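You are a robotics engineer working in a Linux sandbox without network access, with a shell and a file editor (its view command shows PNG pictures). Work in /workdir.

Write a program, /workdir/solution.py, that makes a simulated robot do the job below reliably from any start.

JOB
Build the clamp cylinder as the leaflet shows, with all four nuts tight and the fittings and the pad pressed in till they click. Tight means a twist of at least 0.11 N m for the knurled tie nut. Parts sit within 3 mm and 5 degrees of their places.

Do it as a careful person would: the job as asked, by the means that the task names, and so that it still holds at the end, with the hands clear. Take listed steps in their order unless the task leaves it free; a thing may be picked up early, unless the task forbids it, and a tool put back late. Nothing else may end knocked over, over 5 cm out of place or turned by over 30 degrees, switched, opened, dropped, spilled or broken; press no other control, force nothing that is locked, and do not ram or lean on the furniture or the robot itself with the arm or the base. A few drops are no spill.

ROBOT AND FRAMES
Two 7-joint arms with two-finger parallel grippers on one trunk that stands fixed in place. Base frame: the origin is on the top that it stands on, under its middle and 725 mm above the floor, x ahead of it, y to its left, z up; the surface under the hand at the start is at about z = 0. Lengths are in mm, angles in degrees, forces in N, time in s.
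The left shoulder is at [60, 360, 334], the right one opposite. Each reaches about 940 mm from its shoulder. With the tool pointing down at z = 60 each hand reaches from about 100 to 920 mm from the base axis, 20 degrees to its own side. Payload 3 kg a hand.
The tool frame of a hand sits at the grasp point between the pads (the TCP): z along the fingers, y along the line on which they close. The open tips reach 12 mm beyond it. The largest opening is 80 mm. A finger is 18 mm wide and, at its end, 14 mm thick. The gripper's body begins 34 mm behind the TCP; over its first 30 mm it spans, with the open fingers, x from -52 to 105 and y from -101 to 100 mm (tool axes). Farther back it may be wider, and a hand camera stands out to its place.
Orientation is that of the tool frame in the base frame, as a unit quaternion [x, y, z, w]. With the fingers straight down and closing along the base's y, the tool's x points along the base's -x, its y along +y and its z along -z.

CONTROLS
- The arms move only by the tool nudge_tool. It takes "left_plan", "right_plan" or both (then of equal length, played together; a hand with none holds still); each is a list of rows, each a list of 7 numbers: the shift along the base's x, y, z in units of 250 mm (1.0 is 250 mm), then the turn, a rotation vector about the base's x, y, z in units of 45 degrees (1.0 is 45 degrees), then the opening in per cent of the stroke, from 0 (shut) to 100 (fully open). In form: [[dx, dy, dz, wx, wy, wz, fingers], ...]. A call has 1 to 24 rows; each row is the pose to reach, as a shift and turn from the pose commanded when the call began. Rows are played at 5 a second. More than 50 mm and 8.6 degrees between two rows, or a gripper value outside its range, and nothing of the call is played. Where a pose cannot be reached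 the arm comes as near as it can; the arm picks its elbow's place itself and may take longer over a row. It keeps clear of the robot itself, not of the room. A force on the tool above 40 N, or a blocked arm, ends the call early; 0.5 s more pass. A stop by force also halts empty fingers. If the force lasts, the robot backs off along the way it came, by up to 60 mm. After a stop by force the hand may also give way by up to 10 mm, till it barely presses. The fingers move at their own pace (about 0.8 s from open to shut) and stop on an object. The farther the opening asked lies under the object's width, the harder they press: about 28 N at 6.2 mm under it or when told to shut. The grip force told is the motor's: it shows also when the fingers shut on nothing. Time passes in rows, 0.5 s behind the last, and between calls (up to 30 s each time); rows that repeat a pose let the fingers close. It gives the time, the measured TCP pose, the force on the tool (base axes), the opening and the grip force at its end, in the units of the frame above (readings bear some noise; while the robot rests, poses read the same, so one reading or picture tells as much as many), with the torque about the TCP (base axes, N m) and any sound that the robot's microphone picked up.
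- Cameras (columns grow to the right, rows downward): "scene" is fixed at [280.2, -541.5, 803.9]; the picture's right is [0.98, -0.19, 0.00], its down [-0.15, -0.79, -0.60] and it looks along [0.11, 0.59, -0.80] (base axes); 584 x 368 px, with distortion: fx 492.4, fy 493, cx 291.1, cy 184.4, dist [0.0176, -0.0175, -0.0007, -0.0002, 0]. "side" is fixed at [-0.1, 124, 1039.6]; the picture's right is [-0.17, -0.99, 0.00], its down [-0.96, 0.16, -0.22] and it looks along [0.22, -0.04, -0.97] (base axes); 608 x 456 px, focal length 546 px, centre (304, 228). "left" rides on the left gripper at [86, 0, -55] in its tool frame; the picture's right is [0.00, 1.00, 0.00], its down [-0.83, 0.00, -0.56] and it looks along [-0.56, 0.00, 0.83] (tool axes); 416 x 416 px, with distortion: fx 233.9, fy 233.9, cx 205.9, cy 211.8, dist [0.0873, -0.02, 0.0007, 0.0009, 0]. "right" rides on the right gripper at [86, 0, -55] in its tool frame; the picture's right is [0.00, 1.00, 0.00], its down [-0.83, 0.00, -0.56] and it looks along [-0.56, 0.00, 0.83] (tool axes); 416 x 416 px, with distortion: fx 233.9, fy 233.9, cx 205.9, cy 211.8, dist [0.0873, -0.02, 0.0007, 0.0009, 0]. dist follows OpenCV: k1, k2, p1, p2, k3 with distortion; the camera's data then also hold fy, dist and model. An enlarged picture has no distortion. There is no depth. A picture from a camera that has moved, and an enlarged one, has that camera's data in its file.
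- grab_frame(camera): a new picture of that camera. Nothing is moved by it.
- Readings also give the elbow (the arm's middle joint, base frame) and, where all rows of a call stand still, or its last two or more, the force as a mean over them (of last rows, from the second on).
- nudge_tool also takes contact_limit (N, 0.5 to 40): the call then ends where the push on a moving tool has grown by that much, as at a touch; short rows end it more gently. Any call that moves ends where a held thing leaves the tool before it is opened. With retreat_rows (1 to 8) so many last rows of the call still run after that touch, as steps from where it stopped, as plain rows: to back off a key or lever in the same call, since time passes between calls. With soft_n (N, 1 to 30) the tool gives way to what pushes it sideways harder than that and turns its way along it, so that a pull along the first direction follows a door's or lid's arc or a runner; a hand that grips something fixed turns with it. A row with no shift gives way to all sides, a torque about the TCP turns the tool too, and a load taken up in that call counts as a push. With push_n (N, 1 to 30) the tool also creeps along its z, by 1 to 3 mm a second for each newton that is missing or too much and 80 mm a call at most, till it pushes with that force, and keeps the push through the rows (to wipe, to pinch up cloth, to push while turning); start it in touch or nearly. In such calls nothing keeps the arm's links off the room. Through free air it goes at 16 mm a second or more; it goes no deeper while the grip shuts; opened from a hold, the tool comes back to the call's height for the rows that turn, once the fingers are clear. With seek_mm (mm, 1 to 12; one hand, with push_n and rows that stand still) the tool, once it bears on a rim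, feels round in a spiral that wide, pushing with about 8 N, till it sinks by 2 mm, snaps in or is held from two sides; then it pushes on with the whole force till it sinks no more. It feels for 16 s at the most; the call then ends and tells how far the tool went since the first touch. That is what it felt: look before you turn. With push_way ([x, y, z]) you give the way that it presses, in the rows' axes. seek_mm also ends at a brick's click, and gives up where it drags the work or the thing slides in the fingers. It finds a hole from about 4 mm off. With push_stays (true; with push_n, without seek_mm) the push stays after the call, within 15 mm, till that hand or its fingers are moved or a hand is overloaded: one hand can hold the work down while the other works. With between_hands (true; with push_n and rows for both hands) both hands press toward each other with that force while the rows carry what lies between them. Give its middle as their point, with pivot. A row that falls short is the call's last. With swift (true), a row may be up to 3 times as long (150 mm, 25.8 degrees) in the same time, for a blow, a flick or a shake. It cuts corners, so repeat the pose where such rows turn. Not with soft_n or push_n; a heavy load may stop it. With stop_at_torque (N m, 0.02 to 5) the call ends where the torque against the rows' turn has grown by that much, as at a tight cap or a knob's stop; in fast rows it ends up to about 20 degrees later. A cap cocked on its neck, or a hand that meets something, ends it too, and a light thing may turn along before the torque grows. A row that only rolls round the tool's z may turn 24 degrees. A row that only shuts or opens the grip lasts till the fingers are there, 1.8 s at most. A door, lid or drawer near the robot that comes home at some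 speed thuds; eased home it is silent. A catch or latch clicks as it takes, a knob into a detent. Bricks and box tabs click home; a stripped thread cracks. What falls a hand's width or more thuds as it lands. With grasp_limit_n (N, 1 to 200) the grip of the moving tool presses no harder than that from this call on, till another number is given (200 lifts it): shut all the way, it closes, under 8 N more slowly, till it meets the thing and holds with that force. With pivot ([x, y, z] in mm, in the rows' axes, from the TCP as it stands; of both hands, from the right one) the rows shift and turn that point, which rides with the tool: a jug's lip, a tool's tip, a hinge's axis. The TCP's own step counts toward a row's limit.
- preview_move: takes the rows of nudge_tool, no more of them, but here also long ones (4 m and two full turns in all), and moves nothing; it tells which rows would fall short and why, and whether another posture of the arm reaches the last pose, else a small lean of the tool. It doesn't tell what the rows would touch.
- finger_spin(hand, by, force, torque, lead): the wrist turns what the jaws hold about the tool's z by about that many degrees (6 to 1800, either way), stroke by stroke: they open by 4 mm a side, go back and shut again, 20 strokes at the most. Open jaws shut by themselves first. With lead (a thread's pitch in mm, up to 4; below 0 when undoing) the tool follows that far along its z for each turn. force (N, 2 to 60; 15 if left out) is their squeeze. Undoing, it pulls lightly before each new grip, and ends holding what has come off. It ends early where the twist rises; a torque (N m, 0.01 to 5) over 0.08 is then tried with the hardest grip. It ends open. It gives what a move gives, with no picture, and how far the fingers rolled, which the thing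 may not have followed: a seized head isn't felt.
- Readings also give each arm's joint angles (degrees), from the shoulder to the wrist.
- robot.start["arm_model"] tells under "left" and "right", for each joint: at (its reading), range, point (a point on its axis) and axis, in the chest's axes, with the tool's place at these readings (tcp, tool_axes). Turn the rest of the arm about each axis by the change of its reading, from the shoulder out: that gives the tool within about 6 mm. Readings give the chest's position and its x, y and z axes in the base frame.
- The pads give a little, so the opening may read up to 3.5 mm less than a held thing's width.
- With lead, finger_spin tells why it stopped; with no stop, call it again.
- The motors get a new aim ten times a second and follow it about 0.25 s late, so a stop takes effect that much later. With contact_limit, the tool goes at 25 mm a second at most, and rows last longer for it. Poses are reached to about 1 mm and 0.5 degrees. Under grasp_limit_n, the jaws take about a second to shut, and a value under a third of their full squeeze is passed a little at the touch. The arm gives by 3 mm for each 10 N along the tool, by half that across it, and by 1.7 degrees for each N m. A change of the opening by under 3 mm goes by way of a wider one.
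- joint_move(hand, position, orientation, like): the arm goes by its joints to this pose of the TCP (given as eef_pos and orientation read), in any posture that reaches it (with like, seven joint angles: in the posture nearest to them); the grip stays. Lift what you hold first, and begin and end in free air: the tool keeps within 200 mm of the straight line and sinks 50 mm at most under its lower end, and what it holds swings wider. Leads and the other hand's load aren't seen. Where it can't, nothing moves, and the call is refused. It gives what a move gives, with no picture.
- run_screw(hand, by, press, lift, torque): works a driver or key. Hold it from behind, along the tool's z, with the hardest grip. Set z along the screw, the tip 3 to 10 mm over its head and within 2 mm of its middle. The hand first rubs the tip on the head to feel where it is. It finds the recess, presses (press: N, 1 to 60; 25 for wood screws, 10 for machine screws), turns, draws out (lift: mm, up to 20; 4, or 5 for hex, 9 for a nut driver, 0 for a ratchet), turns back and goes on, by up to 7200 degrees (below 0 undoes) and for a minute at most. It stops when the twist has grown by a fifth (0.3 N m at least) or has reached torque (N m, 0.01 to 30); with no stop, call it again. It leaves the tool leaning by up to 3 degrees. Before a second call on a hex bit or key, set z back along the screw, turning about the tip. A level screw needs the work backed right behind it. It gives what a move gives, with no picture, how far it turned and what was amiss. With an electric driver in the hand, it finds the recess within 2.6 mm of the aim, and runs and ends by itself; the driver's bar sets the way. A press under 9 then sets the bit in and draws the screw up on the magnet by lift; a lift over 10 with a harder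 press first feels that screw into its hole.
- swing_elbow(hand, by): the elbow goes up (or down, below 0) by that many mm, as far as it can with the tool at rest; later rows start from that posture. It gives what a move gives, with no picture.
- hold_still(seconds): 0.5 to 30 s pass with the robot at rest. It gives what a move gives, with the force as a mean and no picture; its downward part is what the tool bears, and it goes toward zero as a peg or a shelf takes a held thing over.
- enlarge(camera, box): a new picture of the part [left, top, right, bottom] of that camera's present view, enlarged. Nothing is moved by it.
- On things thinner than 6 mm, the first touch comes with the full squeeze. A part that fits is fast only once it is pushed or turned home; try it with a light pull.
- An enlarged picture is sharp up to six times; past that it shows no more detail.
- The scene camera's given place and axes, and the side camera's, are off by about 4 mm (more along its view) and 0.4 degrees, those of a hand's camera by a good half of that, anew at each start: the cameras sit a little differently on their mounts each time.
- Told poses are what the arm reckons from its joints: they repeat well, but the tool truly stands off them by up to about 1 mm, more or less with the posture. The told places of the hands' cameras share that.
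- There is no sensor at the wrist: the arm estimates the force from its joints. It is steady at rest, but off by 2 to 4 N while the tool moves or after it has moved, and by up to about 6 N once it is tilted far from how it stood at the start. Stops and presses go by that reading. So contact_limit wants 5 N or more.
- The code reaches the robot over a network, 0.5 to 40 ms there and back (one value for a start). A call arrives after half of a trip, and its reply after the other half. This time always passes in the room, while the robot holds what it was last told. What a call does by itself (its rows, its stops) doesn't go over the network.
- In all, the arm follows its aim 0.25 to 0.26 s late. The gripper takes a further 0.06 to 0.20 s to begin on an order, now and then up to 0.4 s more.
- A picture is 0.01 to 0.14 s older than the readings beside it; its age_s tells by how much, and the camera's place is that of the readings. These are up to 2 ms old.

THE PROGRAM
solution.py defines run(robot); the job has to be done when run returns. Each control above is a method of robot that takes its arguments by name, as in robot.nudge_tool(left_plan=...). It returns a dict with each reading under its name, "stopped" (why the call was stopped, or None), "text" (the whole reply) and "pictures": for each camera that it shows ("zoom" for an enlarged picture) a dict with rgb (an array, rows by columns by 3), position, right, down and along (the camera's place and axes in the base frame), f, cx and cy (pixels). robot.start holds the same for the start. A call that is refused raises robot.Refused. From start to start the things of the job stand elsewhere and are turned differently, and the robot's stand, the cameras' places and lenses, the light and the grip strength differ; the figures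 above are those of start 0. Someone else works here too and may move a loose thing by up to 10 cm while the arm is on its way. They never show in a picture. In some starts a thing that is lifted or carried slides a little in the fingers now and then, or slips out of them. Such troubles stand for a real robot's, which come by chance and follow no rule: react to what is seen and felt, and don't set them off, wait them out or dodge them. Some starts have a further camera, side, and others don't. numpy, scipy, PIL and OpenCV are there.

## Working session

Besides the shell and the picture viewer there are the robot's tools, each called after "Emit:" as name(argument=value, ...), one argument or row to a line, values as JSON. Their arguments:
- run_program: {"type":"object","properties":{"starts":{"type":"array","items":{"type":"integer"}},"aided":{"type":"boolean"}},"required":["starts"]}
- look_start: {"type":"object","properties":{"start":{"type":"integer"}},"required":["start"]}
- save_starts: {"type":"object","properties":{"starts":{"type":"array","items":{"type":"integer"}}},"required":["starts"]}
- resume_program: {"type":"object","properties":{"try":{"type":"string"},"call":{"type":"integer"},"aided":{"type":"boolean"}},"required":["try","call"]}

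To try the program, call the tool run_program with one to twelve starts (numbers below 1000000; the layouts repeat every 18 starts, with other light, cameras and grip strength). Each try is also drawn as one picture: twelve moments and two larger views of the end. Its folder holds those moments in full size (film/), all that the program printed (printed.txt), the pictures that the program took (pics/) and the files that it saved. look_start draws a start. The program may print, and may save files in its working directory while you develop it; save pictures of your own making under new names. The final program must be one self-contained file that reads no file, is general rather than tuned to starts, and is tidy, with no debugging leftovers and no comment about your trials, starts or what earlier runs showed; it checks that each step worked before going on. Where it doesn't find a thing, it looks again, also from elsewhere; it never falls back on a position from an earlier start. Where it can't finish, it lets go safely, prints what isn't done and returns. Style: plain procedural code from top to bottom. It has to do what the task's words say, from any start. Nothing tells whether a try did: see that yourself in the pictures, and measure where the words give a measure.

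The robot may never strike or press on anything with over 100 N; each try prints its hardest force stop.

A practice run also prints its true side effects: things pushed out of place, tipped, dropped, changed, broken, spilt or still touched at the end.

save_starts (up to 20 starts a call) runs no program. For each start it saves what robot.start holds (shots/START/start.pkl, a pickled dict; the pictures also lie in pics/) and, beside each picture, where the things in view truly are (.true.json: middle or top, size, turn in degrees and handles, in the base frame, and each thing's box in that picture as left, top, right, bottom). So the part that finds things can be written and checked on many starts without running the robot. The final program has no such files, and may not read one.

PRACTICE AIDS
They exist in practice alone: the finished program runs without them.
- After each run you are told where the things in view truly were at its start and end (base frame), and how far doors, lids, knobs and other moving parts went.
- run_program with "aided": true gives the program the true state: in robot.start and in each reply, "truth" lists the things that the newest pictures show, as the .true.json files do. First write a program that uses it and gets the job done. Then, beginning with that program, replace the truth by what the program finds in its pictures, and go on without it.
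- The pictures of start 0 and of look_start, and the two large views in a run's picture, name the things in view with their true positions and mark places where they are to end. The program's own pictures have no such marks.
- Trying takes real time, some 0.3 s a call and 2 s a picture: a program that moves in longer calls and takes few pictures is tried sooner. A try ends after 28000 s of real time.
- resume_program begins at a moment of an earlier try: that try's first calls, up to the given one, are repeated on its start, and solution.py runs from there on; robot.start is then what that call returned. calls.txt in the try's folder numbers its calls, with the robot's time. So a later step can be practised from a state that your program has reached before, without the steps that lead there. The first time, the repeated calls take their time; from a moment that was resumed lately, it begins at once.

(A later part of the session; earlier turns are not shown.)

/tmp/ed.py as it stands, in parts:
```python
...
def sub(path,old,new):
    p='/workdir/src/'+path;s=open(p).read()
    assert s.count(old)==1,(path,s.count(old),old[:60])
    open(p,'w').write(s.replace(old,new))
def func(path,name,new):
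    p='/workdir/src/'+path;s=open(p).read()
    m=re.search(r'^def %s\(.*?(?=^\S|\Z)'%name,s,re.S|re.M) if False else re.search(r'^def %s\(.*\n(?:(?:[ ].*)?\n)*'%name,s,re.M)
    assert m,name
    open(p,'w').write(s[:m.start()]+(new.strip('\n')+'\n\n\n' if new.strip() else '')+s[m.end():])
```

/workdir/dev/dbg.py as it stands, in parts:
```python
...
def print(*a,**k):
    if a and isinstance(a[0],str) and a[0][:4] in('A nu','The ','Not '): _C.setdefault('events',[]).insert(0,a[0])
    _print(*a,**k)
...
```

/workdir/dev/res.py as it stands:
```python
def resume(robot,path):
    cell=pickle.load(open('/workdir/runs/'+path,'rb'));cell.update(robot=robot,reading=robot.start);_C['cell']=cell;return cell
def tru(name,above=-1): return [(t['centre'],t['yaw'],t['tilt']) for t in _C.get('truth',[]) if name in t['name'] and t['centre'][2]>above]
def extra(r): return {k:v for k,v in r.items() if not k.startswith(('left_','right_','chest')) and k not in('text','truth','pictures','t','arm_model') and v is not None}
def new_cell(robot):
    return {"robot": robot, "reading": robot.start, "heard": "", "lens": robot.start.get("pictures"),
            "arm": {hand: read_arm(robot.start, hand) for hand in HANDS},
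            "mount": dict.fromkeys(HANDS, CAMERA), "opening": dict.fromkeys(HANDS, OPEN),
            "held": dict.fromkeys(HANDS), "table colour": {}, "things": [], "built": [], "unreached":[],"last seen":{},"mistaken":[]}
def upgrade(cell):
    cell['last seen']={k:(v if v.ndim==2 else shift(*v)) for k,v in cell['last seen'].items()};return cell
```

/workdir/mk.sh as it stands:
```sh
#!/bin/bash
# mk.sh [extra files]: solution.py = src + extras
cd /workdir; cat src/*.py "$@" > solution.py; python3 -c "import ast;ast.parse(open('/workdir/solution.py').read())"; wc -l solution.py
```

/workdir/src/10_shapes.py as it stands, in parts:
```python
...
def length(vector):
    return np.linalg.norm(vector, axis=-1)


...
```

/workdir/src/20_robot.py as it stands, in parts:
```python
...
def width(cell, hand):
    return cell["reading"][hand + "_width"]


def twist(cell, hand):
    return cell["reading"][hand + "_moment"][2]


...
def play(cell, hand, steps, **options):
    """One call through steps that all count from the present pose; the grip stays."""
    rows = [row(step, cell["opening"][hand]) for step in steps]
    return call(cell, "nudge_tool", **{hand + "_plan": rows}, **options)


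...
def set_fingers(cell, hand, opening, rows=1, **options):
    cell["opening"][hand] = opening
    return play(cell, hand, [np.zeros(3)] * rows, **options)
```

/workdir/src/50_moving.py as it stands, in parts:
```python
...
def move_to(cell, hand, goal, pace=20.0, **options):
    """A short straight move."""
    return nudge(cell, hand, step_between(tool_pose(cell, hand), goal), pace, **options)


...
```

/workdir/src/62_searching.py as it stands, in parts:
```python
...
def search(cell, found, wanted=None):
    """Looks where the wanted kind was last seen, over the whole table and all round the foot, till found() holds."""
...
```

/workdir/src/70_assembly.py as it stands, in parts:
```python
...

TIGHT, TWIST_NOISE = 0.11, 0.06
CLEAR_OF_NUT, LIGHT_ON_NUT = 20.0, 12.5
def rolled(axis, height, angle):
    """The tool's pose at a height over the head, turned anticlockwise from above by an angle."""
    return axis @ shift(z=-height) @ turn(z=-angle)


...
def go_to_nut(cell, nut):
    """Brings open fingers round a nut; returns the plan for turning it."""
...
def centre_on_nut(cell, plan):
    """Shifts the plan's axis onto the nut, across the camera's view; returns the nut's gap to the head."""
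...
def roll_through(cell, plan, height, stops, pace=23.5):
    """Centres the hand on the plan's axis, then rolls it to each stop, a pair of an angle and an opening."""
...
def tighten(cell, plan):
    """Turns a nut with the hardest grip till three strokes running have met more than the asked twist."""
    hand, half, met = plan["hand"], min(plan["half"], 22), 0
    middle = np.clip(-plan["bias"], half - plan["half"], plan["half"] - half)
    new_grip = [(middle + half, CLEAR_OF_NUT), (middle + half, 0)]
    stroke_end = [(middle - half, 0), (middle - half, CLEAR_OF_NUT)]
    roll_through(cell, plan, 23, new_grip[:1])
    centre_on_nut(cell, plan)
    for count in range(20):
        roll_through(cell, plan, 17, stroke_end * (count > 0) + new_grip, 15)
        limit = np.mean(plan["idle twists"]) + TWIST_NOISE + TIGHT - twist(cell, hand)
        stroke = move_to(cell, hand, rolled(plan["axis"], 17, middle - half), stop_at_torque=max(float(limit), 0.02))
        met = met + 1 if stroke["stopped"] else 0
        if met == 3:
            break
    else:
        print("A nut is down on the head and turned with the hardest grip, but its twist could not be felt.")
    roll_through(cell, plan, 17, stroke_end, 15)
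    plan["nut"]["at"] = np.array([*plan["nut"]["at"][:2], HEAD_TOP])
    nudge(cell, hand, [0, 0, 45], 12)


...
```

```bash
cd /workdir && cat src/50_moving.py
```

```text
# ---------------------------------------------------------------- keeping clear

AMPLE = 30.0


def hand_shape(opening):
    return finger_shape(opening) + HAND_BODY


def other_hand(hand):
    return HANDS[hand == "left"]


def gaps(shape, poses, others):
    """For each pose of a shape, how far it keeps from other shapes, up to AMPLE."""
    poses = np.asarray(poses)
    points = rim_points(shape, 9) @ poses[:, :3, :3].transpose(0, 2, 1) + poses[:, None, :3, 3]
    low, high = points.min(axis=1) - AMPLE, points.max(axis=1) + AMPLE
    nearest = np.full(len(poses), AMPLE)
    for other, at in others:
        box = apply(at, corners(other))
        near = ((low < box.max(axis=0)) & (high > box.min(axis=0))).all(axis=1) & (nearest > -3)
        if near.any():
            nearest[near] = np.minimum(nearest[near], distance_to(other, at, points[near]).min(axis=1))
            theirs = apply(at, rim_points(other, max(6, np.ptp(box, axis=0).max() / 25)))
            local = (theirs - poses[near, None, :3, 3]) @ poses[near, :3, :3]
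            nearest[near] = np.minimum(nearest[near], distance_to(shape, shift(), local).min(axis=1))
    return nearest


def lowest(shape, poses):
    """For each pose of a shape, its height over the table."""
    poses = np.asarray(poses)
    return (poses[:, 2, :3] @ rim_points(shape, 3).T).min(axis=1) + poses[:, 2, 3]


def arm_balls(arm, postures):
    """Middles and radii of balls that cover an arm; the first three are at its shoulder."""
    _, points, axes = arm_at(arm, np.asarray(postures))
    shoulder, elbow, wrist = points[:, 1], points[:, 3], points[:, 5]
    inward = -np.sign(arm["point"][0, 1]) * axes[:, 5]
    middles = [shoulder - 70 * axes[:, 1], shoulder + 70 * axes[:, 1], (shoulder + elbow) / 2, elbow,
               (elbow + wrist) / 2 + 35 * inward, wrist, wrist + 78 * inward]
    return np.stack(middles, axis=1), np.array([62, 62, 75, 100, 80, 60, 56])


def arm_obstacles(cell, hand, posture):
    """An arm and its hand as shapes that the other must keep clear of."""
    arm = cell["arm"][hand]
    middles, radii = arm_balls(arm, [posture])
    links = [([cylinder(radius, -radius, radius, "paper")], shift(*middle)) for middle, radius in zip(middles[0], radii)]
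    return links + [(hand_shape(OPEN), arm_at(arm, posture[None])[0][0])]


def guarded_zones(cell):
    """The room round its post and its arms' bases that the robot does not let a hand into."""
    return [(POST_GUARD, shift())] + [(BASE_GUARD, shift(*arm["point"][0, :2])) for arm in cell["arm"].values()]


def room_for_arm(cell, hand, postures, others):
    middles, radii = arm_balls(cell["arm"][hand], postures)
    return np.min([(distance_to(shape, at, middles) - radii)[:, 3:].min(axis=1) for shape, at in others], axis=0)


# ---------------------------------------------------------------- travelling

CRUISING_HEIGHTS = (70, 120, 160, 200, 250, 310, 370, 430)
ARRIVED = 7.0
PARKED = np.array([35.0, -34, -66, 136, -34, 64, 5])


def at_height(pose, height):
    return shift(z=max(0.0, height - pose[2, 3])) @ pose


def straight(start, end, pace):
    """Poses from start, left out, to end."""
    step = step_between(start, end)
    count = int(np.ceil(max(length(step[:3]) / pace, length(step[3:]) / 7.5) - 0.02))
    return [displaced(start, step * (i + 1) / count) for i in range(count)]


def beeline(arm, start, end):
    """Poses on a straight way from start to end, or None if the arm cannot follow it."""
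    poses = straight(start, end, 42)
    postures, spare = postures_for(arm, [start] + poses)
    smooth = abs(np.diff(postures, axis=0)).max(initial=0) < 25
    return poses if smooth and spare.min() >= min(spare[0], 1) else None


def sweep(arm, start, end):
    """Poses from start to end along which all joints turn evenly, or None if either is out of reach."""
    (first, last), spare = postures_for(arm, [start, end])
    for count in range(1, 90) if spare[0] > -20 and spare[1] > 0 else ():
        share = np.linspace(0, 1, count + 1)
        poses = arm_at(arm, first + share[:, None] * (last - first))[0]
        poses[:, 2, 3] = start[2, 3] + share * (end[2, 3] - start[2, 3])
        steps = np.array([step_between(*pair) for pair in zip(poses, poses[1:])])
        if length(steps[:, :3]).max() < 42 and length(steps[:, 3:]).max() < 8:
            return [*poses[1:-1], end]
    return None


def ways(arm, start, goal, heights):
    """Ways that the arm can take: up, across and down, the low and direct ones first."""
    midway = shift(370, 100 * np.sign(arm["point"][0, 1])) @ pointing_down()
    for detour, height, across in itertools.product((0, 1, 2), heights, (beeline, sweep)):
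        stops = [at_height(pose, height if detour < 2 else 0) for pose in (start, goal)]
        stops[1:1] = [at_height(midway, height)] * (detour > 0)
        legs = [across(arm, *pair) for pair in zip(stops, stops[1:])]
        if all(leg is not None for leg in legs):
            yield straight(start, stops[0], 25) + sum(legs, []) + straight(stops[-1], goal, 30)


def route(cell, hand, goal):
    """The first way to a goal that leaves the hand and its load enough room, else the roomiest free one, else None."""
    start, held = tool_pose(cell, hand), cell["held"][hand]
    others = surroundings(cell) + arm_obstacles(cell, other_hand(hand), joints(cell, other_hand(hand)))
    shape = hand_shape(max(cell["opening"][hand], width(cell, hand)))

    def room(poses):
        free = np.minimum(gaps(shape, poses, others + guarded_zones(cell)), lowest(shape, poses))
        if held:
            free = np.minimum(free, gaps(SHAPES[held["kind"]], np.asarray(poses) @ held["pose"], others))
        postures, spare = postures_for(cell["arm"][hand], poses)
        return np.minimum(free, np.where(spare > -20, room_for_arm(cell, hand, postures, others[1:]), -1))

    def wanted(poses):
        """Less room will do near the ends of the way."""
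        steps = np.array([[step_between(end, pose) for end in (start, goal)] for pose in poses])
        return np.minimum((at_ends - 1 + 0.15 * length(steps[..., [0, 1, 3, 4, 5]])).min(axis=1), 20)

    at_ends = np.minimum(room([start, goal]), 6)
    unseen = max([0] + [corners(shape_of(cell, kind))[:, 2].max() for kind in SHAPES if is_missing(cell, kind)])
    heights = [height for height in CRUISING_HEIGHTS if height > unseen + 30 + (height_of(held["kind"]) if held else 0)]
    best, least_lack = None, 15
    for poses in ways(cell["arm"][hand], start, goal, heights):
        samples = poses + [displaced(a, step_between(a, b) / 2) for a, b in zip([start] + poses, poses)]
        free = room(samples)
        lack = (wanted(samples) - free).max()
        if lack < least_lack - 1 and free.min() > min(at_ends.min() - 1, 3):
            best, least_lack = poses, lack
        if least_lack < 1:
            break
    return best


def follow(cell, hand, poses):
    """Plays poses as rows; False if the robot was stopped."""
    while poses:
        start = tool_pose(cell, hand)
        poses = straight(start, poses[0], 44)[:-1] + poses
        if play(cell, hand, [step_between(start, pose) for pose in poses[:24]])["stopped"]:
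            return False
        poses = poses[24:]
    return True


def is_at(cell, hand, pose, within=3.0):
    step = step_between(tool_pose(cell, hand), pose)
    return length(step[:3]) < within and length(step[3:]) < within / 2


def straighten_arm(cell, hand, goal, posture=None):
    """Brings the arm to a pose nearby in a posture, by default that with the elbow upright, if it is in another."""
    posture = postures_for(cell["arm"][hand], [goal])[0][0] if posture is None else posture
    if not is_at(cell, hand, goal, ARRIVED) or abs(joints(cell, hand) - posture).max() > 25:
        try:
            call(cell, "joint_move", hand=hand, position=goal[:3, 3].tolist(), like=posture.tolist(),
                 orientation=Rotation.from_matrix(goal[:3, :3]).as_quat().tolist())
        except Setback:
            elbows = arm_at(cell["arm"][hand], np.array([joints(cell, hand), posture]))[1][:, 3, 2]
            if elbows[1] > elbows[0] + 5:
                call(cell, "swing_elbow", hand=hand, by=float(elbows[1] - elbows[0]))


def travel(cell, hand, goal, posture=None):
    """Takes a hand to a pose in free air."""
    if is_at(cell, hand, goal, ARRIVED):
        return
    if is_parked(cell, hand):
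        straighten_arm(cell, hand, tool_pose(cell, hand))
    poses = route(cell, hand, goal)
    if poses and not follow(cell, hand, poses):
        raise Setback("the hand was stopped on its way")
    if poses and is_at(cell, hand, goal, 80):
        straighten_arm(cell, hand, goal, posture)
    if not is_at(cell, hand, goal, ARRIVED):
        cell["unreached"].append((hand, goal))
        raise Setback("the hand has no way to its goal")


def move_to(cell, hand, goal, pace=20.0, **options):
    """A short straight move."""
    return nudge(cell, hand, step_between(tool_pose(cell, hand), goal), pace, **options)


def come_down(cell, hand, goal):
    """Moves over a goal nearby, then straight down to it."""
    start = tool_pose(cell, hand)
    above = at_height(goal, start[2, 3])
    if not follow(cell, hand, straight(start, above, 20) + straight(above, goal, 15)):
        raise Setback("the hand was stopped on its way down")


def parking_pose(cell, hand):
    return arm_at(cell["arm"][hand], PARKED[None])[0][0]


def is_parked(cell, hand):
    return is_at(cell, hand, parking_pose(cell, hand), ARRIVED)


def take_over(cell, hand):
    """Gets the other arm out of this hand's way, with the narrow side of its shoulder toward the table."""
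    travel(cell, other_hand(hand), parking_pose(cell, other_hand(hand)), PARKED)
```

```bash
cd /workdir && cat > dev/e39.py <<'EOF'
def _run(robot):
    cell=upgrade(resume(robot,'035_start114/cell_584.pkl'))
    plan=go_to_nut(cell,cell['built'][8]);h=plan['hand']
    M=lambda:cell['reading'][h+'_moment'][2]
    def yaw():
        r=robot.grab_frame(camera=h);return [t['yaw'] for t in r['truth'] if 'nut' in t['name'] and length(t['centre'][:2]-plan['axis'][:2,3])<9]
    for a in (46,-46): roll_through(cell,plan,23,[(a,20)]);centre_on_nut(cell,plan)
    print('RES yaw',yaw())
    roll_through(cell,plan,17,[(22,20),(22,0)],15);W=[]
    for k in range(22):
        play(cell,h,[[0,0,0,0,0,-3]]);W.append(width(cell,h))
    print('RES widths',W,yaw());set_fingers(cell,h,20)
    for op,th in ((20,0.1),(0,0.22)):
        D=[]
        for k in range(50):
            roll_through(cell,plan,17,[(22,20),(22,op)],15)
            r=move_to(cell,h,rolled(plan['axis'],17,-22),stop_at_torque=th)
            D.append(th);th=max(0.02,th+(0.015 if r['stopped'] else -0.015))
            if op==0: set_fingers(cell,h,20)
        print('RES stair',op,'mean %.3f'%np.mean(D[8:]),[round(x,2) for x in D[::3]],yaw())
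    for pace in (15,23.5):
        for k in range(8):
            roll_through(cell,plan,17,[(44,20),(44,0),(44,0),(44,0),(-44,0),(-44,20)],pace)
        print('RES fast',pace,yaw())
EOF
./mk.sh dev/dbg.py dev/res.py dev/e39.py
```

```text
2141 solution.py
```

Emit:
resume_program(
  try="035_start114",
  call=518,
  aided=true,
)

```text
start 114: the program ran to its end; ended at 1332 s after 305 calls; force stops 0; side effects: none; picture: runs/039_start114/film.png
truly, at the start (base frame, mm): cylinder foot middle [194.0, 62.0, 60.0], turned -176.0 degrees; barrel gasket middle [222.0, 220.0, 14.0], turned -128.0 degrees; cylinder barrel middle [93.0, 155.0, 30.0], turned 106.0 degrees; piston middle [467.0, 220.0, 50.0], turned 88.0 degrees; buffer ring middle [407.0, 363.0, 5.0], turned 118.0 degrees; cylinder head middle [100.0, -195.0, 10.0], turned 139.0 degrees; rod bush middle [311.0, -150.0, 11.0], turned -91.0 degrees; knurled tie nut middle [355.0, -46.0, 7.0], turned -3.0 degrees; knurled tie nut middle [532.0, -112.0, 7.0], turned -99.0 degrees; knurled tie nut middle [217.0, -171.0, 7.0], turned -105.0 degrees; knurled tie nut middle [234.0, -96.0, 7.0], turned 94.0 degrees; red air fitting middle [550.0, -48.0, 16.0], turned -10.0 degrees; blue air fitting middle [368.0, 203.0, 16.0], turned 25.0 degrees; pressure pad middle [439.0, 34.0, 9.0], turned 38.0 degrees; fitting block middle [445.0, -150.0, 10.0], turned -90.0 degrees; cylinder leaflet middle [629.0, 250.0, 133.0], turned -90.0 degrees
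truly, at the end (base frame, mm): cylinder foot middle [192.0, 63.0, 60.0], turned -177.0 degrees; barrel gasket middle [193.0, 63.0, 32.0], turned -107.0 degrees; cylinder barrel middle [192.0, 62.0, 64.0], turned 116.0 degrees; piston middle [193.0, 62.0, 90.0], turned 113.0 degrees; cylinder head middle [177.0, 62.0, 100.0], turned -178.0 degrees; rod bush middle [193.0, 62.0, 109.0], turned 175.0 degrees; knurled tie nut middle [172.0, 41.0, 117.0], turned -6.0 degrees; knurled tie nut middle [215.0, 43.0, 117.0], turned 100.0 degrees; knurled tie nut middle [171.0, 83.0, 117.0], turned 168.0 degrees; knurled tie nut middle [212.0, 85.0, 117.0], turned 93.0 degrees; red air fitting middle [550.0, -48.0, 16.0], turned -10.0 degrees; blue air fitting middle [368.0, 203.0, 16.0], turned 25.0 degrees; pressure pad middle [439.0, 34.0, 9.0], turned 38.0 degrees; gasket rest middle [222.0, 220.0, 6.0], turned -128.0 degrees; fitting block middle [445.0, -150.0, 10.0], turned -90.0 degrees
 w 19.7 0.0 [ 37   8  36 145 -11  27  -9]  
RES fast 15 [169.0]
1303.4    #292 r nudge 13  [171.0, 81.3, 125.0] F [0.8, -0.9, 1.4] w 19.7 0.0 [ 37   8  36 146 -11  27  -9]  
1307.8    #293 r nudge 13  [170.9, 81.4, 125.7] F [1.4, -0.2, 0.4] w 20.0 0.0 [ 37   8  36 145 -11  27 -10]  
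1312.2    #294 r nudge 13  [170.8, 81.7, 125.6] F [1.5, -0.8, 1.4] w 20.0 0.0 [ 37   8  36 146 -11  27  -9]  
1316.1    #295 r nudge 13  [170.9, 81.2, 125.7] F [1.8, -2.0, 1.3] w 20.3 0.1 [ 37   8  36 146 -11  27 -10]  
1320.0    #296 r nudge 13  [170.9, 81.1, 126.4] F [1.0, -0.3, -0.1] w 20.6 0.0 [ 37   8  36 146 -11  27 -10]  
1323.9    #297 r nudge 13  [170.7, 81.4, 124.6] F [1.3, -0.8, 0.8] w 19.7 0.0 [ 37   8  36 146 -11  27  -9]  
1328.0    #298 r nudge 13  [171.1, 81.1, 126.6] F [1.3, -0.9, 1.3] w 20.0 0.4 [ 37   8  36 146 -11  27 -10]  
1332.3    #299 r nudge 13  [171.1, 81.5, 124.9] F [2.0, -1.6, 1.6] w 20.3 0.0 [ 37   8  36 145 -11  27  -9]  
RES fast 23.5 [168.0]
                                                                                                                                                                                                                                                                                                                                                                                                                                                                                                                                                                                                                                                                                                                                                                                                                                                                                                                                                                                                                                                                                                                                                                                                                                                                                                                                                                                                                                                                                                                                                            
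END t=1332 real=829 built=10 []
```

```bash
cd /workdir && grep RES runs/039*/printed.txt | cut -c1-700
```

```text
RES yaw [178.0]
RES widths [13.6, 13.6, 13.6, 13.9, 13.9, 14.2, 14.2, 14.2, 14.5, 14.5, 14.2, 14.2, 14.2, 13.9, 13.6, 13.6, 13.6, 13.6, 13.6, 13.9, 14.2, 14.2] [176.0]
RES stair 20 mean 0.077 [0.1, 0.06, 0.04, 0.09, 0.07, 0.06, 0.02, 0.07, 0.08, 0.07, 0.08, 0.07, 0.08, 0.12, 0.11, 0.1, 0.08] [176.0]
RES stair 0 mean 0.230 [0.22, 0.23, 0.22, 0.2, 0.22, 0.2, 0.22, 0.23, 0.25, 0.27, 0.22, 0.23, 0.22, 0.23, 0.25, 0.23, 0.19] [170.0]
RES fast 15 [169.0]
RES fast 23.5 [168.0]
```

```bash
cd /workdir && cat > dev/t17.py <<'EOF'
import re,numpy as np
from scipy.optimize import minimize
from scipy.stats import norm
D=[]
for l in open('runs/039_start114/printed.txt'):
    m=re.search(r"stop_at_torque': ([\d.]+)\}.* w ([\d.]+)",l)
    if m: D.append((float(m[1]),float(m[2])<17,'torque grew' in l))
D=np.array(D,float)
for s in (0,1):
    d=D[D[:,1]==s]
    f=lambda p:-np.log(np.where(d[:,2]>0,norm.sf(d[:,0],p[0],abs(p[1])),norm.cdf(d[:,0],p[0],abs(p[1])))+1e-9).sum()
    p=minimize(f,[d[:,0].mean(),0.05],method='Nelder-Mead').x
    print(s,len(d),p,[round(norm.sf(t,p[0],abs(p[1])),2) for t in (0.15,0.17,0.19)])
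EOF
python3 dev/t17.py; sed -n 1,167p src/60_grasping.py; cat src/65_taking.py src/62_searching.py
```

```text
0 50 [0.06706096 0.07929669] [np.float64(0.15), np.float64(0.1), np.float64(0.06)]
1 50 [0.22704241 0.04053582] [np.float64(0.97), np.float64(0.92), np.float64(0.82)]
# ---------------------------------------------------------------- choosing a grasp

GRIPS = {  # height of the fingertips over the part's bottom, its width there, the hardest squeeze
    "foot": (101, 65.1, 200), "gasket": (0.4, 49.0, 3), "barrel": (46, 45.8, 200), "piston": (81, 11.6, 200),
    "buffer ring": (2, 27.9, 10), "head": (7, 58.0, 200), "bush": (13.5, 24.8, 200), "nut": (2.5, 15.4, 200),
    "red fitting": (14, 14.9, 200), "blue fitting": (14, 14.9, 200), "pad": (5, 25.9, 200),
}
FINGER_ROOM = 12.0
ASKEW = 30.0  # a small part on its side that is gripped this far askew turns straight in the fingers


def grasp(kind, tilt, aside=0.0):
    """The tool's pose in a part's frame, tilted from the part's axis and set aside from it toward the wrist."""
    slant = np.radians(tilt)
    height = GRIPS[kind][0] + 4 + 3 * abs(np.cos(slant)) + 5 * abs(np.sin(slant))
    if abs(tilt) > 100:
        height = height_of(kind) - 15
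    return shift(np.sign(tilt) * aside, 0, height) @ pointing_down(0, tilt) @ shift(z=-5)


def span(kind, hold):
    """How wide a part is between the fingers in a grasp."""
    return abs(hold[2, 1]) * height_of(kind) + length(hold[:2, 1]) * GRIPS[kind][1]


def grasps(kind, pose):
    """Grasps that may suit a part as it rests, each with what speaks against it, the best first."""
    if kind == "nut" and lean(pose) > 135:
        return [(end_for_end(kind) @ hold, cost) for hold, cost in grasps(kind, pose @ end_for_end(kind))]
    (depth, thickness, _), height = GRIPS[kind], height_of(kind)
    if lean(pose) < 45 or lean(pose) > 135 and kind in RINGS:
        holds = [(grasp(kind, tilt), abs(tilt) / 5 + (tilt / 25) ** 2 + 2 * (tilt < 0))
                 for tilt in (0, 12, -12, 24, -21, -28, 33, 42, 48, 56)]
        holds += [(shift(z=rise) @ grasp(kind, tilt, aside), 18 + aside ** 2 / 2)
                  for tilt, rise in ((-30.5, 0), (51.5, 2.5)) for aside in (1.5, 4, 6, 8)
                  if depth + rise + aside * np.tan(np.radians(abs(tilt))) < height - 3]
        if kind == "gasket" and pose[2, 3] > 6:
            holds = [(shift(z=rise) @ hold, cost + extra) for hold, cost in holds for rise, extra in ((-3, 0), (0.6, 30))]
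    elif lean(pose) < 135:
        aside = 12 if kind == "head" else max(0, 13 - thickness / 2)
        rises = {"piston": (-50, -35), "barrel": (-16, 0)}.get(kind, (0, 0.42 * (height - depth)))
        holds = [(shift(z=rise) @ grasp(kind, tilt, aside * (abs(tilt) != 90)), abs(tilt) / 20 + extra)
                 for tilt in (-26, -41, -44, -51, -70, 70, -90, 90, 110, 131) for rise, extra in zip(rises, (0, 6))]
        if kind != "head" and height + FINGER_ROOM < OPEN:
            holds += [(shift(max(0, 14 - thickness / 2), aside, height / 2) @ turn(y=-90) @ turn(z=spin), 25 + abs(aside))
                      for aside in (0, 5, -5) for spin in (90, -90)]
    else:
        holds = [(grasp(kind, -131, 12 if kind == "head" else 5), 0), (grasp(kind, 180), 0)]
    sites = [(shift(), 0)]
    if 45 < lean(pose) < 135 and height < 35:
        sites += [(shift(z=height / 2) @ turn(x=askew) @ shift(z=-height / 2), 50) for askew in (ASKEW, -ASKEW)]
    if kind == "head":
        sites = [(shift(x, y) @ turn(z=90 * (y != 0) + flip), abs(x) / 4 + abs(y) / 1.5)
                 for x, y in ((0, 0), (16, 0), (-16, 0), (0, 23), (0, -23)) for flip in (0, 180)]
    if kind == "foot":
        sites = [(turn(z=spin), 0) for spin in (45, 135, 225, 315)]
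    holds = [(site @ hold, cost + extra) for hold, cost in holds for site, extra in sites]
    return sorted(((hold, cost) for hold, cost in holds
                   if gaps(hand_shape(span(kind, hold) + FINGER_ROOM), [hold], [(SHAPES[kind], shift())])[0] > 1),
                  key=lambda pair: pair[1])


def alike(kind, pose):
    """The poses that a part's symmetry makes equal to this one, as far as they keep its y axis level."""
    if not SHAPES[kind][0]["round"]:
        return [pose]
    level = np.degrees(np.arctan2(pose[2, 1], pose[2, 0]))
    spins = range(0, 360, 10) if abs(pose[2, 2]) > 0.7 else (level, level + 180)
    flips = [shift(), end_for_end(kind)] if kind in RINGS else [shift()]
    return [pose @ turn(z=spin) @ flip for spin in spins for flip in flips]


def awkwardness(cell, hands, tools, opening, others, margin, rise=80):
    """For each hand: what speaks against each tool pose, endless where it will not do, and the postures.

    The hand has to keep margin from other things, there and on its way up by rise.
    """
    tools, shape = np.array(tools), hand_shape(opening)
    raised = shift(z=rise) @ tools
    fit = (tools[:, 2, 2] < -0.4) & (lowest(shape, tools) > 1)
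    tightness, result = np.zeros(len(tools)), {}
    for height in np.unique(rise * np.array([0, 0.05, 0.35, 0.67, 1])):
        if fit.any():
            free = gaps(shape, shift(z=height) @ tools[fit], others)
            tightness[fit] += (35 if height else 10) * (1 / np.maximum(free, 1) - 1 / AMPLE)
            fit[fit] = free > margin
    for hand in hands:
        cost, postures = np.full(len(tools), np.inf), np.zeros((len(tools), 7))
        if fit.any():
            parked, both = arm_obstacles(cell, other_hand(hand), PARKED), np.vstack([tools[fit], raised[fit]])
            angles, spare = postures_for(cell["arm"][hand], both)
            room = np.minimum(room_for_arm(cell, hand, angles, others[1:] + parked), gaps(shape, both, parked))
            leeway, from_post = gaps(shape, both, guarded_zones(cell)), room_for_arm(cell, hand, angles, others[:1])
            strain = 50 / np.maximum(spare, 3) + 100 / np.maximum(room, 8) + np.maximum(abs(angles[:, 4]) - 50, 0) / 8
            strain += 3 * np.maximum(12 - leeway, 0) + 15 * np.maximum(2 - leeway, 0) + 0.4 * np.maximum(35 - from_post, 0)
            strain[(spare < 3) | (room < 8) | (leeway < -4) | (from_post < -25)] = np.inf
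            cost[fit] = strain.reshape(2, -1).max(axis=0) + tightness[fit]
            postures[fit] = angles[:fit.sum()]
        for failed in (pose for whose, pose in cell["unreached"] if whose == hand):
            apart = length(np.array([step_between(failed, tool) for tool in tools]) * [1, 1, 0, 1, 1, 1])
            cost += 40 * (apart < 28) + 30 * (apart < 2)
        result[hand] = cost, postures
    return result


def neighbours(cell, thing):
    """What the hand has to keep clear of at a thing. It may come nearer to what the thing lies on."""
    level = lowest(SHAPES[thing["kind"]], [thing["pose"]])[0] + 1
    return [([moved([solid], [0, 0, -2.0 * (pose[2, 3] + solid["middle"][2] + solid["half"][2] < level)])[0]
              for solid in shape], pose) for shape, pose in surroundings(cell, thing)]


def can_be_gripped(cell, kind, pose, others, margin):
    poses = np.array(alike(kind, pose))
    return any(cost.min() < 55 for hold, _ in grasps(kind, pose) for cost, _ in
               awkwardness(cell, HANDS, poses @ hold, span(kind, hold) + FINGER_ROOM, others, margin).values())


def plan_transfer(cell, thing, goals):
    """The best hand and grasp to take a thing to one of the goal poses, or None."""
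    kind, others = thing["kind"], neighbours(cell, thing)
    starts, goals = np.array(alike(kind, thing["pose"])), np.array(goals)
    best = {"cost": np.inf}
    for hold, cost in grasps(kind, thing["pose"]):
        if cost + 5 > best["cost"]:
            break
        opening = span(kind, hold) + FINGER_ROOM
        picks = awkwardness(cell, HANDS, starts @ hold, opening, others, 2.5)
        hands = [hand for hand in HANDS if cost + picks[hand][0].min() < best["cost"]]
        places = awkwardness(cell, hands, goals @ hold, opening, others, 1.0) if hands else {}
        for hand in hands:
            (pick, first), (place, second) = picks[hand], places[hand]
            when_shut = gaps(finger_shape(span(kind, hold))[:2], starts @ hold, others)
            pick = pick + np.where(when_shut > 1, 12 / np.maximum(when_shut, 1), np.inf)
            total = (pick + abs(first - joints(cell, hand)).max(axis=1) / 80)[:, None] + place
            total += cost + 3 * is_parked(cell, hand) + abs(first[:, None] - second).max(axis=2) / 80
            i, j = np.unravel_index(total.argmin(), total.shape)
            if total[i, j] < best["cost"]:
                best = {"cost": total[i, j], "hand": hand, "hold": hold, "start": starts[i], "goal": goals[j]}
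    return best if "hand" in best else None


def best_goal(cell, hand, goals):
    """Of several poses for the part in a hand, the index of the one that is easiest to reach, or None."""
    held = cell["held"][hand]
    tools = [pose @ inverse(held["pose"]) for pose in goals]
    opening = span(held["kind"], inverse(held["pose"])) + FINGER_ROOM
    cost, postures = awkwardness(cell, [hand], tools, opening, surroundings(cell), 0.3)[hand]
    cost += abs(postures - joints(cell, hand)).max(axis=1) / 80
    return cost.argmin() if np.isfinite(cost).any() else None


def free_places(cell, kind, slant, *left_out):
    """Poses for setting a part down at a slant where there is much room and both hands reach."""
    spots = np.array([(x, y, 10.0) for x in range(220, 461, 30) for y in range(-210, 211, 30)])
    room = np.min([distance_to(shape, pose, spots) for shape, pose in surroundings(cell, *left_out)], axis=0)
    for other, last in cell["last seen"].items():
        if is_missing(cell, other):
            room = np.minimum(room, length(spots[:, :2] - last[:2, 3]) - 80)
    merit, chosen = np.minimum(room, 110) - 0.15 * abs(spots[:, 1]), []
    for spot in spots[np.argsort(-merit)][:np.sum(merit > merit.max() - 45)]:
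        if all(length(spot - other) > 80 for other in chosen):
            chosen.append(spot)
    poses = alike(kind, on_table(kind, slant)) if 45 < slant < 135 else [on_table(kind, slant)]
    return [shift(*spot[:2]) @ turn(z=yaw) @ pose for spot in chosen[:5] for yaw in range(0, 360, 20) for pose in poses]


# ---------------------------------------------------------------- taking and putting down

SLANTS = (0, 6, 12, 90, 101)  # from these a part settles upright or on its side when it is let go


def look_at_part(cell, hand, kind, pose, margin=6):
    return look_at(cell, hand, apply(pose, corners(SHAPES[kind])), margin)


def open_fingers(cell, hand, opening):
    cell["held"][hand] = None
    set_fingers(cell, hand, opening, grasp_limit_n=200)


def busy_hand(cell):
    return next((hand for hand in HANDS if cell["held"][hand]), None)


def has_slipped(cell, hand):
    return width(cell, hand) < cell["held"][hand]["width"] - 6


def check_grip(cell, hand):
    """Looks how far the held part has sunk or tipped between the pads since the first look, and takes note of it.

    Tells whether its pose is still known well enough to set it in.
    """
    held, tool = cell["held"][hand], tool_pose(cell, hand)
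    if has_slipped(cell, hand):
        raise Setback("the part has slipped out of the fingers")
    shape, before = SHAPES[held["kind"]], held.get("seems", held["pose"])
    view = look_at_part(cell, hand, held["kind"], tool @ held["pose"], 9)
    view, fingers = dict(view, camera=cell["mount"][hand]), [(view["hand"][0][0], shift())]
    sinking, level = np.array([-tool[2, :3] * [1, 0, 1], np.zeros(3)]), tool[:2, :3]
    freedom = np.zeros((6, 6))
    freedom[:3, 0], freedom[:3, 1:3] = 2 * sinking[0], 0.6 * level.T
    freedom[:, 3] = step_between(before, turn(y=3) @ before)
    if "seems" not in held:
        held["seems"], held["support"] = fit_shape(view, shape, before, 2.5, freedom, fingers, level)
        return True
    seems, borne_out = fit_shape(view, shape, before, 0, freedom, fingers)
    if borne_out < 0.85 * held["support"]:
        fits = [fit_shape(view, shape, turn(y=tilt) @ before, 10, freedom, fingers, sinking) for tilt in range(-30, 31, 6)]
        seems, borne_out = max(fits + [(seems, borne_out + 0.08)], key=lambda fit: fit[1])
    slide, edges = seems @ inverse(before), outline(shape, before, eye_of(view), fingers)
    pixels, across = edge_pixels(view, edges)
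    change = abs(((project(view, apply(slide, edges[:, :3])) - pixels) * across).sum(axis=1))
    recognised = borne_out > 0.8 * WELL_SEEN
    if recognised and change.sum() > 0.45 * len(change) * pixels_per_mm(view, before[:3, 3]):
        held.update(pose=slide @ held["pose"], seems=seems)
    return recognised and lean(slide) < 10


def close_in(cell, thing, plan):
    """Brings open fingers round a part, looking at it on the way; returns the part's pose."""
    hand, hold, pose, kind = plan["hand"], plan["hold"], plan["start"], thing["kind"]
    take_over(cell, hand)
    cell["opening"][hand] = span(kind, hold) + FINGER_ROOM
    travel(cell, hand, shift(z=80) @ pose @ hold)
    scan(cell, hand, pose[:3, 3])
    if all(other is not thing for other in cell["things"]):
        raise Setback("the part is no longer where it was seen")
    if kind == "gasket":
        view = look_at(cell, hand, pose[:3, 3], 48)
        find_rest(cell, view, project(view, pose[:3, 3]))
    shape, others, views = SHAPES[kind], neighbours(cell, thing), []
    over = apply(pose, corners(shape))[:, 2].max() + 8 - lowest(finger_shape(0), [pose @ hold])[0]
    for height, reach in ((over, 12), (0, 5)):
        view = look_at_part(cell, hand, kind, pose, reach)
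        pose, borne_out = fit_shape(view, shape, pose, reach, (20, 20, 0, 0, 0, 5), view["hand"] + others)
        views.append(view)
        pose = thing["pose"] = fit_in_views(views, shape, pose, (3, 3, 0, 0, 0, 3), others)
        if height:
            check_heading(cell, hand, thing)
        if borne_out < (0.85 * WELL_SEEN if has_its_colour(view, kind, pose) else 0.65):
            cell["mistaken"].append((kind, plan["start"][:3, 3]))
            forget(cell, thing)
            scan(cell, hand, pose[:3, 3], kind)
            raise Setback("the part is no longer where it was seen")
        if not np.allclose(pose, thing["pose"]):
            raise Setback("the part lies the other way round")
        if shape[0]["round"] and abs(pose[2, 2]) > 0.7:
            pose[:3, :3] = plan["start"][:3, :3]
        if gaps(hand_shape(cell["opening"][hand]) + finger_shape(span(kind, hold))[:2], [pose @ hold], others)[0] < 0.5:
            raise Setback("something is in the hand's way")
        if height:
            come_down(cell, hand, shift(z=height) @ pose @ hold)
        else:
            move_to(cell, hand, pose @ hold, 5, contact_limit=8)
        if not is_at(cell, hand, shift(z=height) @ pose @ hold, ARRIVED if height else 3):
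            cell["unreached"].append((hand, pose @ hold))
            raise Setback("the fingers do not get to the part")
    return pose


def take_hold(cell, thing, plan):
    hand, kind = plan["hand"], thing["kind"]
    pose = close_in(cell, thing, plan)
    set_fingers(cell, hand, 0, 2, grasp_limit_n=GRIPS[kind][2])
    forget(cell, thing)
    least = height_of(kind) if abs(plan["hold"][2, 1]) > 0.7 else GRIPS[kind][1]
    if not least - 4 < width(cell, hand) < span(kind, plan["hold"]) + 1.2:
        cell["unreached"].append((hand, pose @ plan["hold"]))
        open_fingers(cell, hand, span(kind, plan["hold"]) + FINGER_ROOM)
        raise Setback("the fingers did not close on the part")
    gripped = inverse(tool_pose(cell, hand)) @ pose
    gripped[1, 3] -= apply(gripped, [0, 0, height_of(kind) / 2])[1]
    cell["held"][hand] = {"kind": kind, "pose": gripped, "width": width(cell, hand), "tries left": 2}
    cell["things"] = [other for other in cell["things"] if loose_count(cell, other["kind"])]


def pick_up(cell, thing, plan):
    take_hold(cell, thing, plan)
    check_grip(cell, plan["hand"])
    if nudge(cell, plan["hand"], [0, 0, 30], 10)["stopped"]:
        raise Setback("the part did not come up with the hand")


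def leave_on_table(cell, hand):
    """Lets the held part go and looks how it has come to rest."""
    held = cell["held"][hand]
    pose = cell["last seen"][held["kind"]] = tool_pose(cell, hand) @ held["pose"]
    open_fingers(cell, hand, held["width"] + FINGER_ROOM)
    nudge(cell, hand, [0, 0, 70], 12)
    scan(cell, hand, pose[:3, 3])


def put_down(cell, hand, goal):
    """Sets the held part on the table at a pose, if a look shows that place free."""
    held = cell["held"][hand]
    travel(cell, hand, shift(z=80) @ goal @ inverse(held["pose"]))
    scan(cell, hand, goal[:3, 3])
    check_grip(cell, hand)
    tool = shift(z=0.3 - lowest(SHAPES[held["kind"]], [goal])[0]) @ goal @ inverse(held["pose"])
    tool = shift(z=max(0, 2 - lowest(hand_shape(OPEN), [tool])[0])) @ tool
    if min(gaps(shape, [pose], surroundings(cell))[0]
           for shape, pose in ((hand_shape(held["width"]), tool), (SHAPES[held["kind"]], goal))) < 0:
        raise Setback("the place for setting the part down is not free")
    come_down(cell, hand, shift(z=25) @ tool)
    move_to(cell, hand, shift(z=-0.3) @ tool, 2.5, contact_limit=6)
    leave_on_table(cell, hand)


def give_back(cell, hand):
    """Sets the held part down at a free place, as near to upright as its grasp allows."""
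    for drop, slant in itertools.product((4, 16), sorted(SLANTS + (25, 40, 180))):
        places = shift(z=drop) @ free_places(cell, cell["held"][hand]["kind"], slant)
        index = best_goal(cell, hand, places)
        if index is not None:
            put_down(cell, hand, places[index])
            return
    raise Setback("there is no place to set the part down")


def can_be_stood_up(cell, thing, poses):
    """For each pose of a part on its side, whether a hand gets at it from its top end."""
    depth, thickness, _ = GRIPS[thing["kind"]]
    tools = [shift(*apply(pose, [0, 0, depth + 12])[:2], 18) @ pointing_down(np.degrees(np.arctan2(*pose[1::-1, 2])), 48)
             for pose in poses]
    costs = awkwardness(cell, HANDS, tools, thickness + FINGER_ROOM, surroundings(cell, thing), 12)
    return np.min([cost for cost, _ in costs.values()], axis=0) < 45


def make_handy(cell, thing):
    """Takes a part that cannot go straight to its seat to a free place, if possible a quarter turn nearer to upright.

    If no hand gets at it, its nearest neighbour is taken out of the way.
    """
    now = lean(thing["pose"])
    loose = [(length((other["pose"] - thing["pose"])[:2, 3]), other) for other in cell["things"]
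             if other["kind"] not in ("leaflet", *STANDS)]
    moves = [(thing, slant) for slant in SLANTS if now - 135 < slant < now - 45]
    moves += [(other, round(lean(other["pose"]))) for apart, other in sorted(loose, key=lambda pair: pair[0]) if apart < 100]
    for part, slant in moves:
        places = free_places(cell, part["kind"], slant, part)
        handy = list(itertools.compress(places, can_be_stood_up(cell, part, places))) if 45 < slant < 135 else []
        plan = handy and plan_transfer(cell, part, handy) or plan_transfer(cell, part, places)
        if plan:
            pick_up(cell, part, plan)
            put_down(cell, plan["hand"], plan["goal"])
            return
    forget(cell, thing)
    raise Setback("no hand can take the part where it lies")


# ---------------------------------------------------------------- searching

LOOKOUTS = [("left", 470, 300, 390, 0, 34), ("right", 470, -200, 390, 0, 34), ("right", 560, -20, 380, 0, 12),
            ("right", 330, -30, 260, 0, 25), ("left", 370, 470, 330, 0, 25), ("right", 520, -330, 330, -30, 5),
            ("left", 330, 170, 260, -40, 10), ("right", 380, -150, 240, 60, 5)]


def look_over(cell, spot):
    """Takes the better placed hand to where its camera looks down on a spot, and returns that hand."""
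    angles = np.array(list(itertools.product(range(0, 360, 15), (18, 0, -20))))
    tools = [shift(*spot[:2]) @ pointing_down(*pair) @ shift(*-apply(CAMERA, [0, 0, 280])) for pair in angles]
    choices = []
    for hand, (cost, postures) in awkwardness(cell, HANDS, tools, OPEN, surroundings(cell), 10, 0).items():
        cost += abs(postures - joints(cell, hand)).max(axis=1) / 20 + 10 * is_parked(cell, hand) - angles[:, 1]
        choices.append((cost.min() + 100 * bool(cell["held"][hand]), hand, cost.argmin()))
    cost, hand, index = min(choices)
    if np.isinf(cost):
        raise Setback("no hand can look there")
    take_over(cell, hand)
    travel(cell, hand, tools[index])
    return hand


def go_to_lookout(cell, lookout):
    hand, x, y, z, yaw, tilt = lookout
    if length(tool_pose(cell, other_hand(hand))[:2, 3] - [x, y]) < 450 or cell["built"]:
        take_over(cell, hand)
    travel(cell, hand, shift(x, y, z) @ pointing_down(yaw, tilt))
    return hand


def search(cell, found, wanted=None):
    """Looks where the wanted kind was last seen, over the whole table and all round the foot, till found() holds."""
    stations = [(look_over, cell["last seen"][wanted][:3, 3])] if wanted in cell["last seen"] else []
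    stations += [(go_to_lookout, lookout) for lookout in LOOKOUTS]
    stations += [(look_over, spot) for foot in things_of(cell, "foot")
                 for spot in apply(foot["pose"], [(0, 90, 0), (120, 0, 0), (0, -90, 0), (-120, 0, 0)])]
    for go, station in stations:
        if found():
            return True
        try:
            scan(cell, go(cell, station), wanted=wanted)
        except Setback:
            continue
    return found()


def find(cell, kind):
    """The best seen thing of a kind. If one of that kind is missing, it is searched for first."""
    def found():
        return sum(thing["support"] > CLEARLY_SEEN for thing in things_of(cell, kind)) >= loose_count(cell, kind)

    if is_missing(cell, kind):
        search(cell, found, kind)
    if not things_of(cell, kind):
        raise NotDone(f"the {kind} is nowhere to be seen")
    return things_of(cell, kind)[0]
```

```bash
cd /workdir && cat > /tmp/p.py <<'EOF'
exec(open('dev/ed.py').read())
f='src/70_assembly.py'
import inspect
print(open('dev/ed.py').read())
EOF
python3 /tmp/p.py; grep -n "twist" src/*.py
```

```text
import re
def sub(path,old,new):
    p='/workdir/src/'+path;s=open(p).read()
    assert s.count(old)==1,(path,s.count(old),old[:60])
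    open(p,'w').write(s.replace(old,new))
def func(path,name,new):
    p='/workdir/src/'+path;s=open(p).read()
    m=re.search(r'^def %s\(.*?(?=^\S|\Z)'%name,s,re.S|re.M) if False else re.search(r'^def %s\(.*\n(?:(?:[ ].*)?\n)*'%name,s,re.M)
    assert m,name
    open(p,'w').write(s[:m.start()]+(new.strip('\n')+'\n\n\n' if new.strip() else '')+s[m.end():])

src/20_robot.py:33:def twist(cell, hand):
src/70_assembly.py:264:                best = {"cost": cost, "hand": hand, "nut": nut, "half": (angles[j] - angles[i]) / 2, "idle twists": [],
src/70_assembly.py:324:        plan["idle twists"].append(twist(cell, plan["hand"]))
src/70_assembly.py:336:    """Turns a nut with the hardest grip till three strokes running have met more than the asked twist."""
src/70_assembly.py:345:        limit = np.mean(plan["idle twists"]) + TWIST_NOISE + TIGHT - twist(cell, hand)
src/70_assembly.py:351:        print("A nut is down on the head and turned with the hardest grip, but its twist could not be felt.")
```

```bash
cd /workdir && cp -r src dev/src_bak_040 && cat > /tmp/p.py <<'EOF'
exec(open('dev/ed.py').read())
f='70_assembly.py'
func('20_robot.py','twist','')
sub(f,'''(angles[j] - angles[i]) / 2, "idle twists": [],''','''(angles[j] - angles[i]) / 2,''')
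sub(f,'''        plan["idle twists"].append(twist(cell, plan["hand"]))\n''','')
sub(f,'''        limit = np.mean(plan["idle twists"]) + TWIST_NOISE + TIGHT - twist(cell, hand)\n''','')
sub(f,'stop_at_torque=max(float(limit), 0.02))','stop_at_torque=TIGHT + TWIST_NOISE)')
sub(f,'TIGHT, TWIST_NOISE = 0.11, 0.06','TIGHT, TWIST_NOISE = 0.11, 0.07')
EOF
python3 /tmp/p.py; ./mk.sh dev/dbg.py
```

```text
2100 solution.py
```

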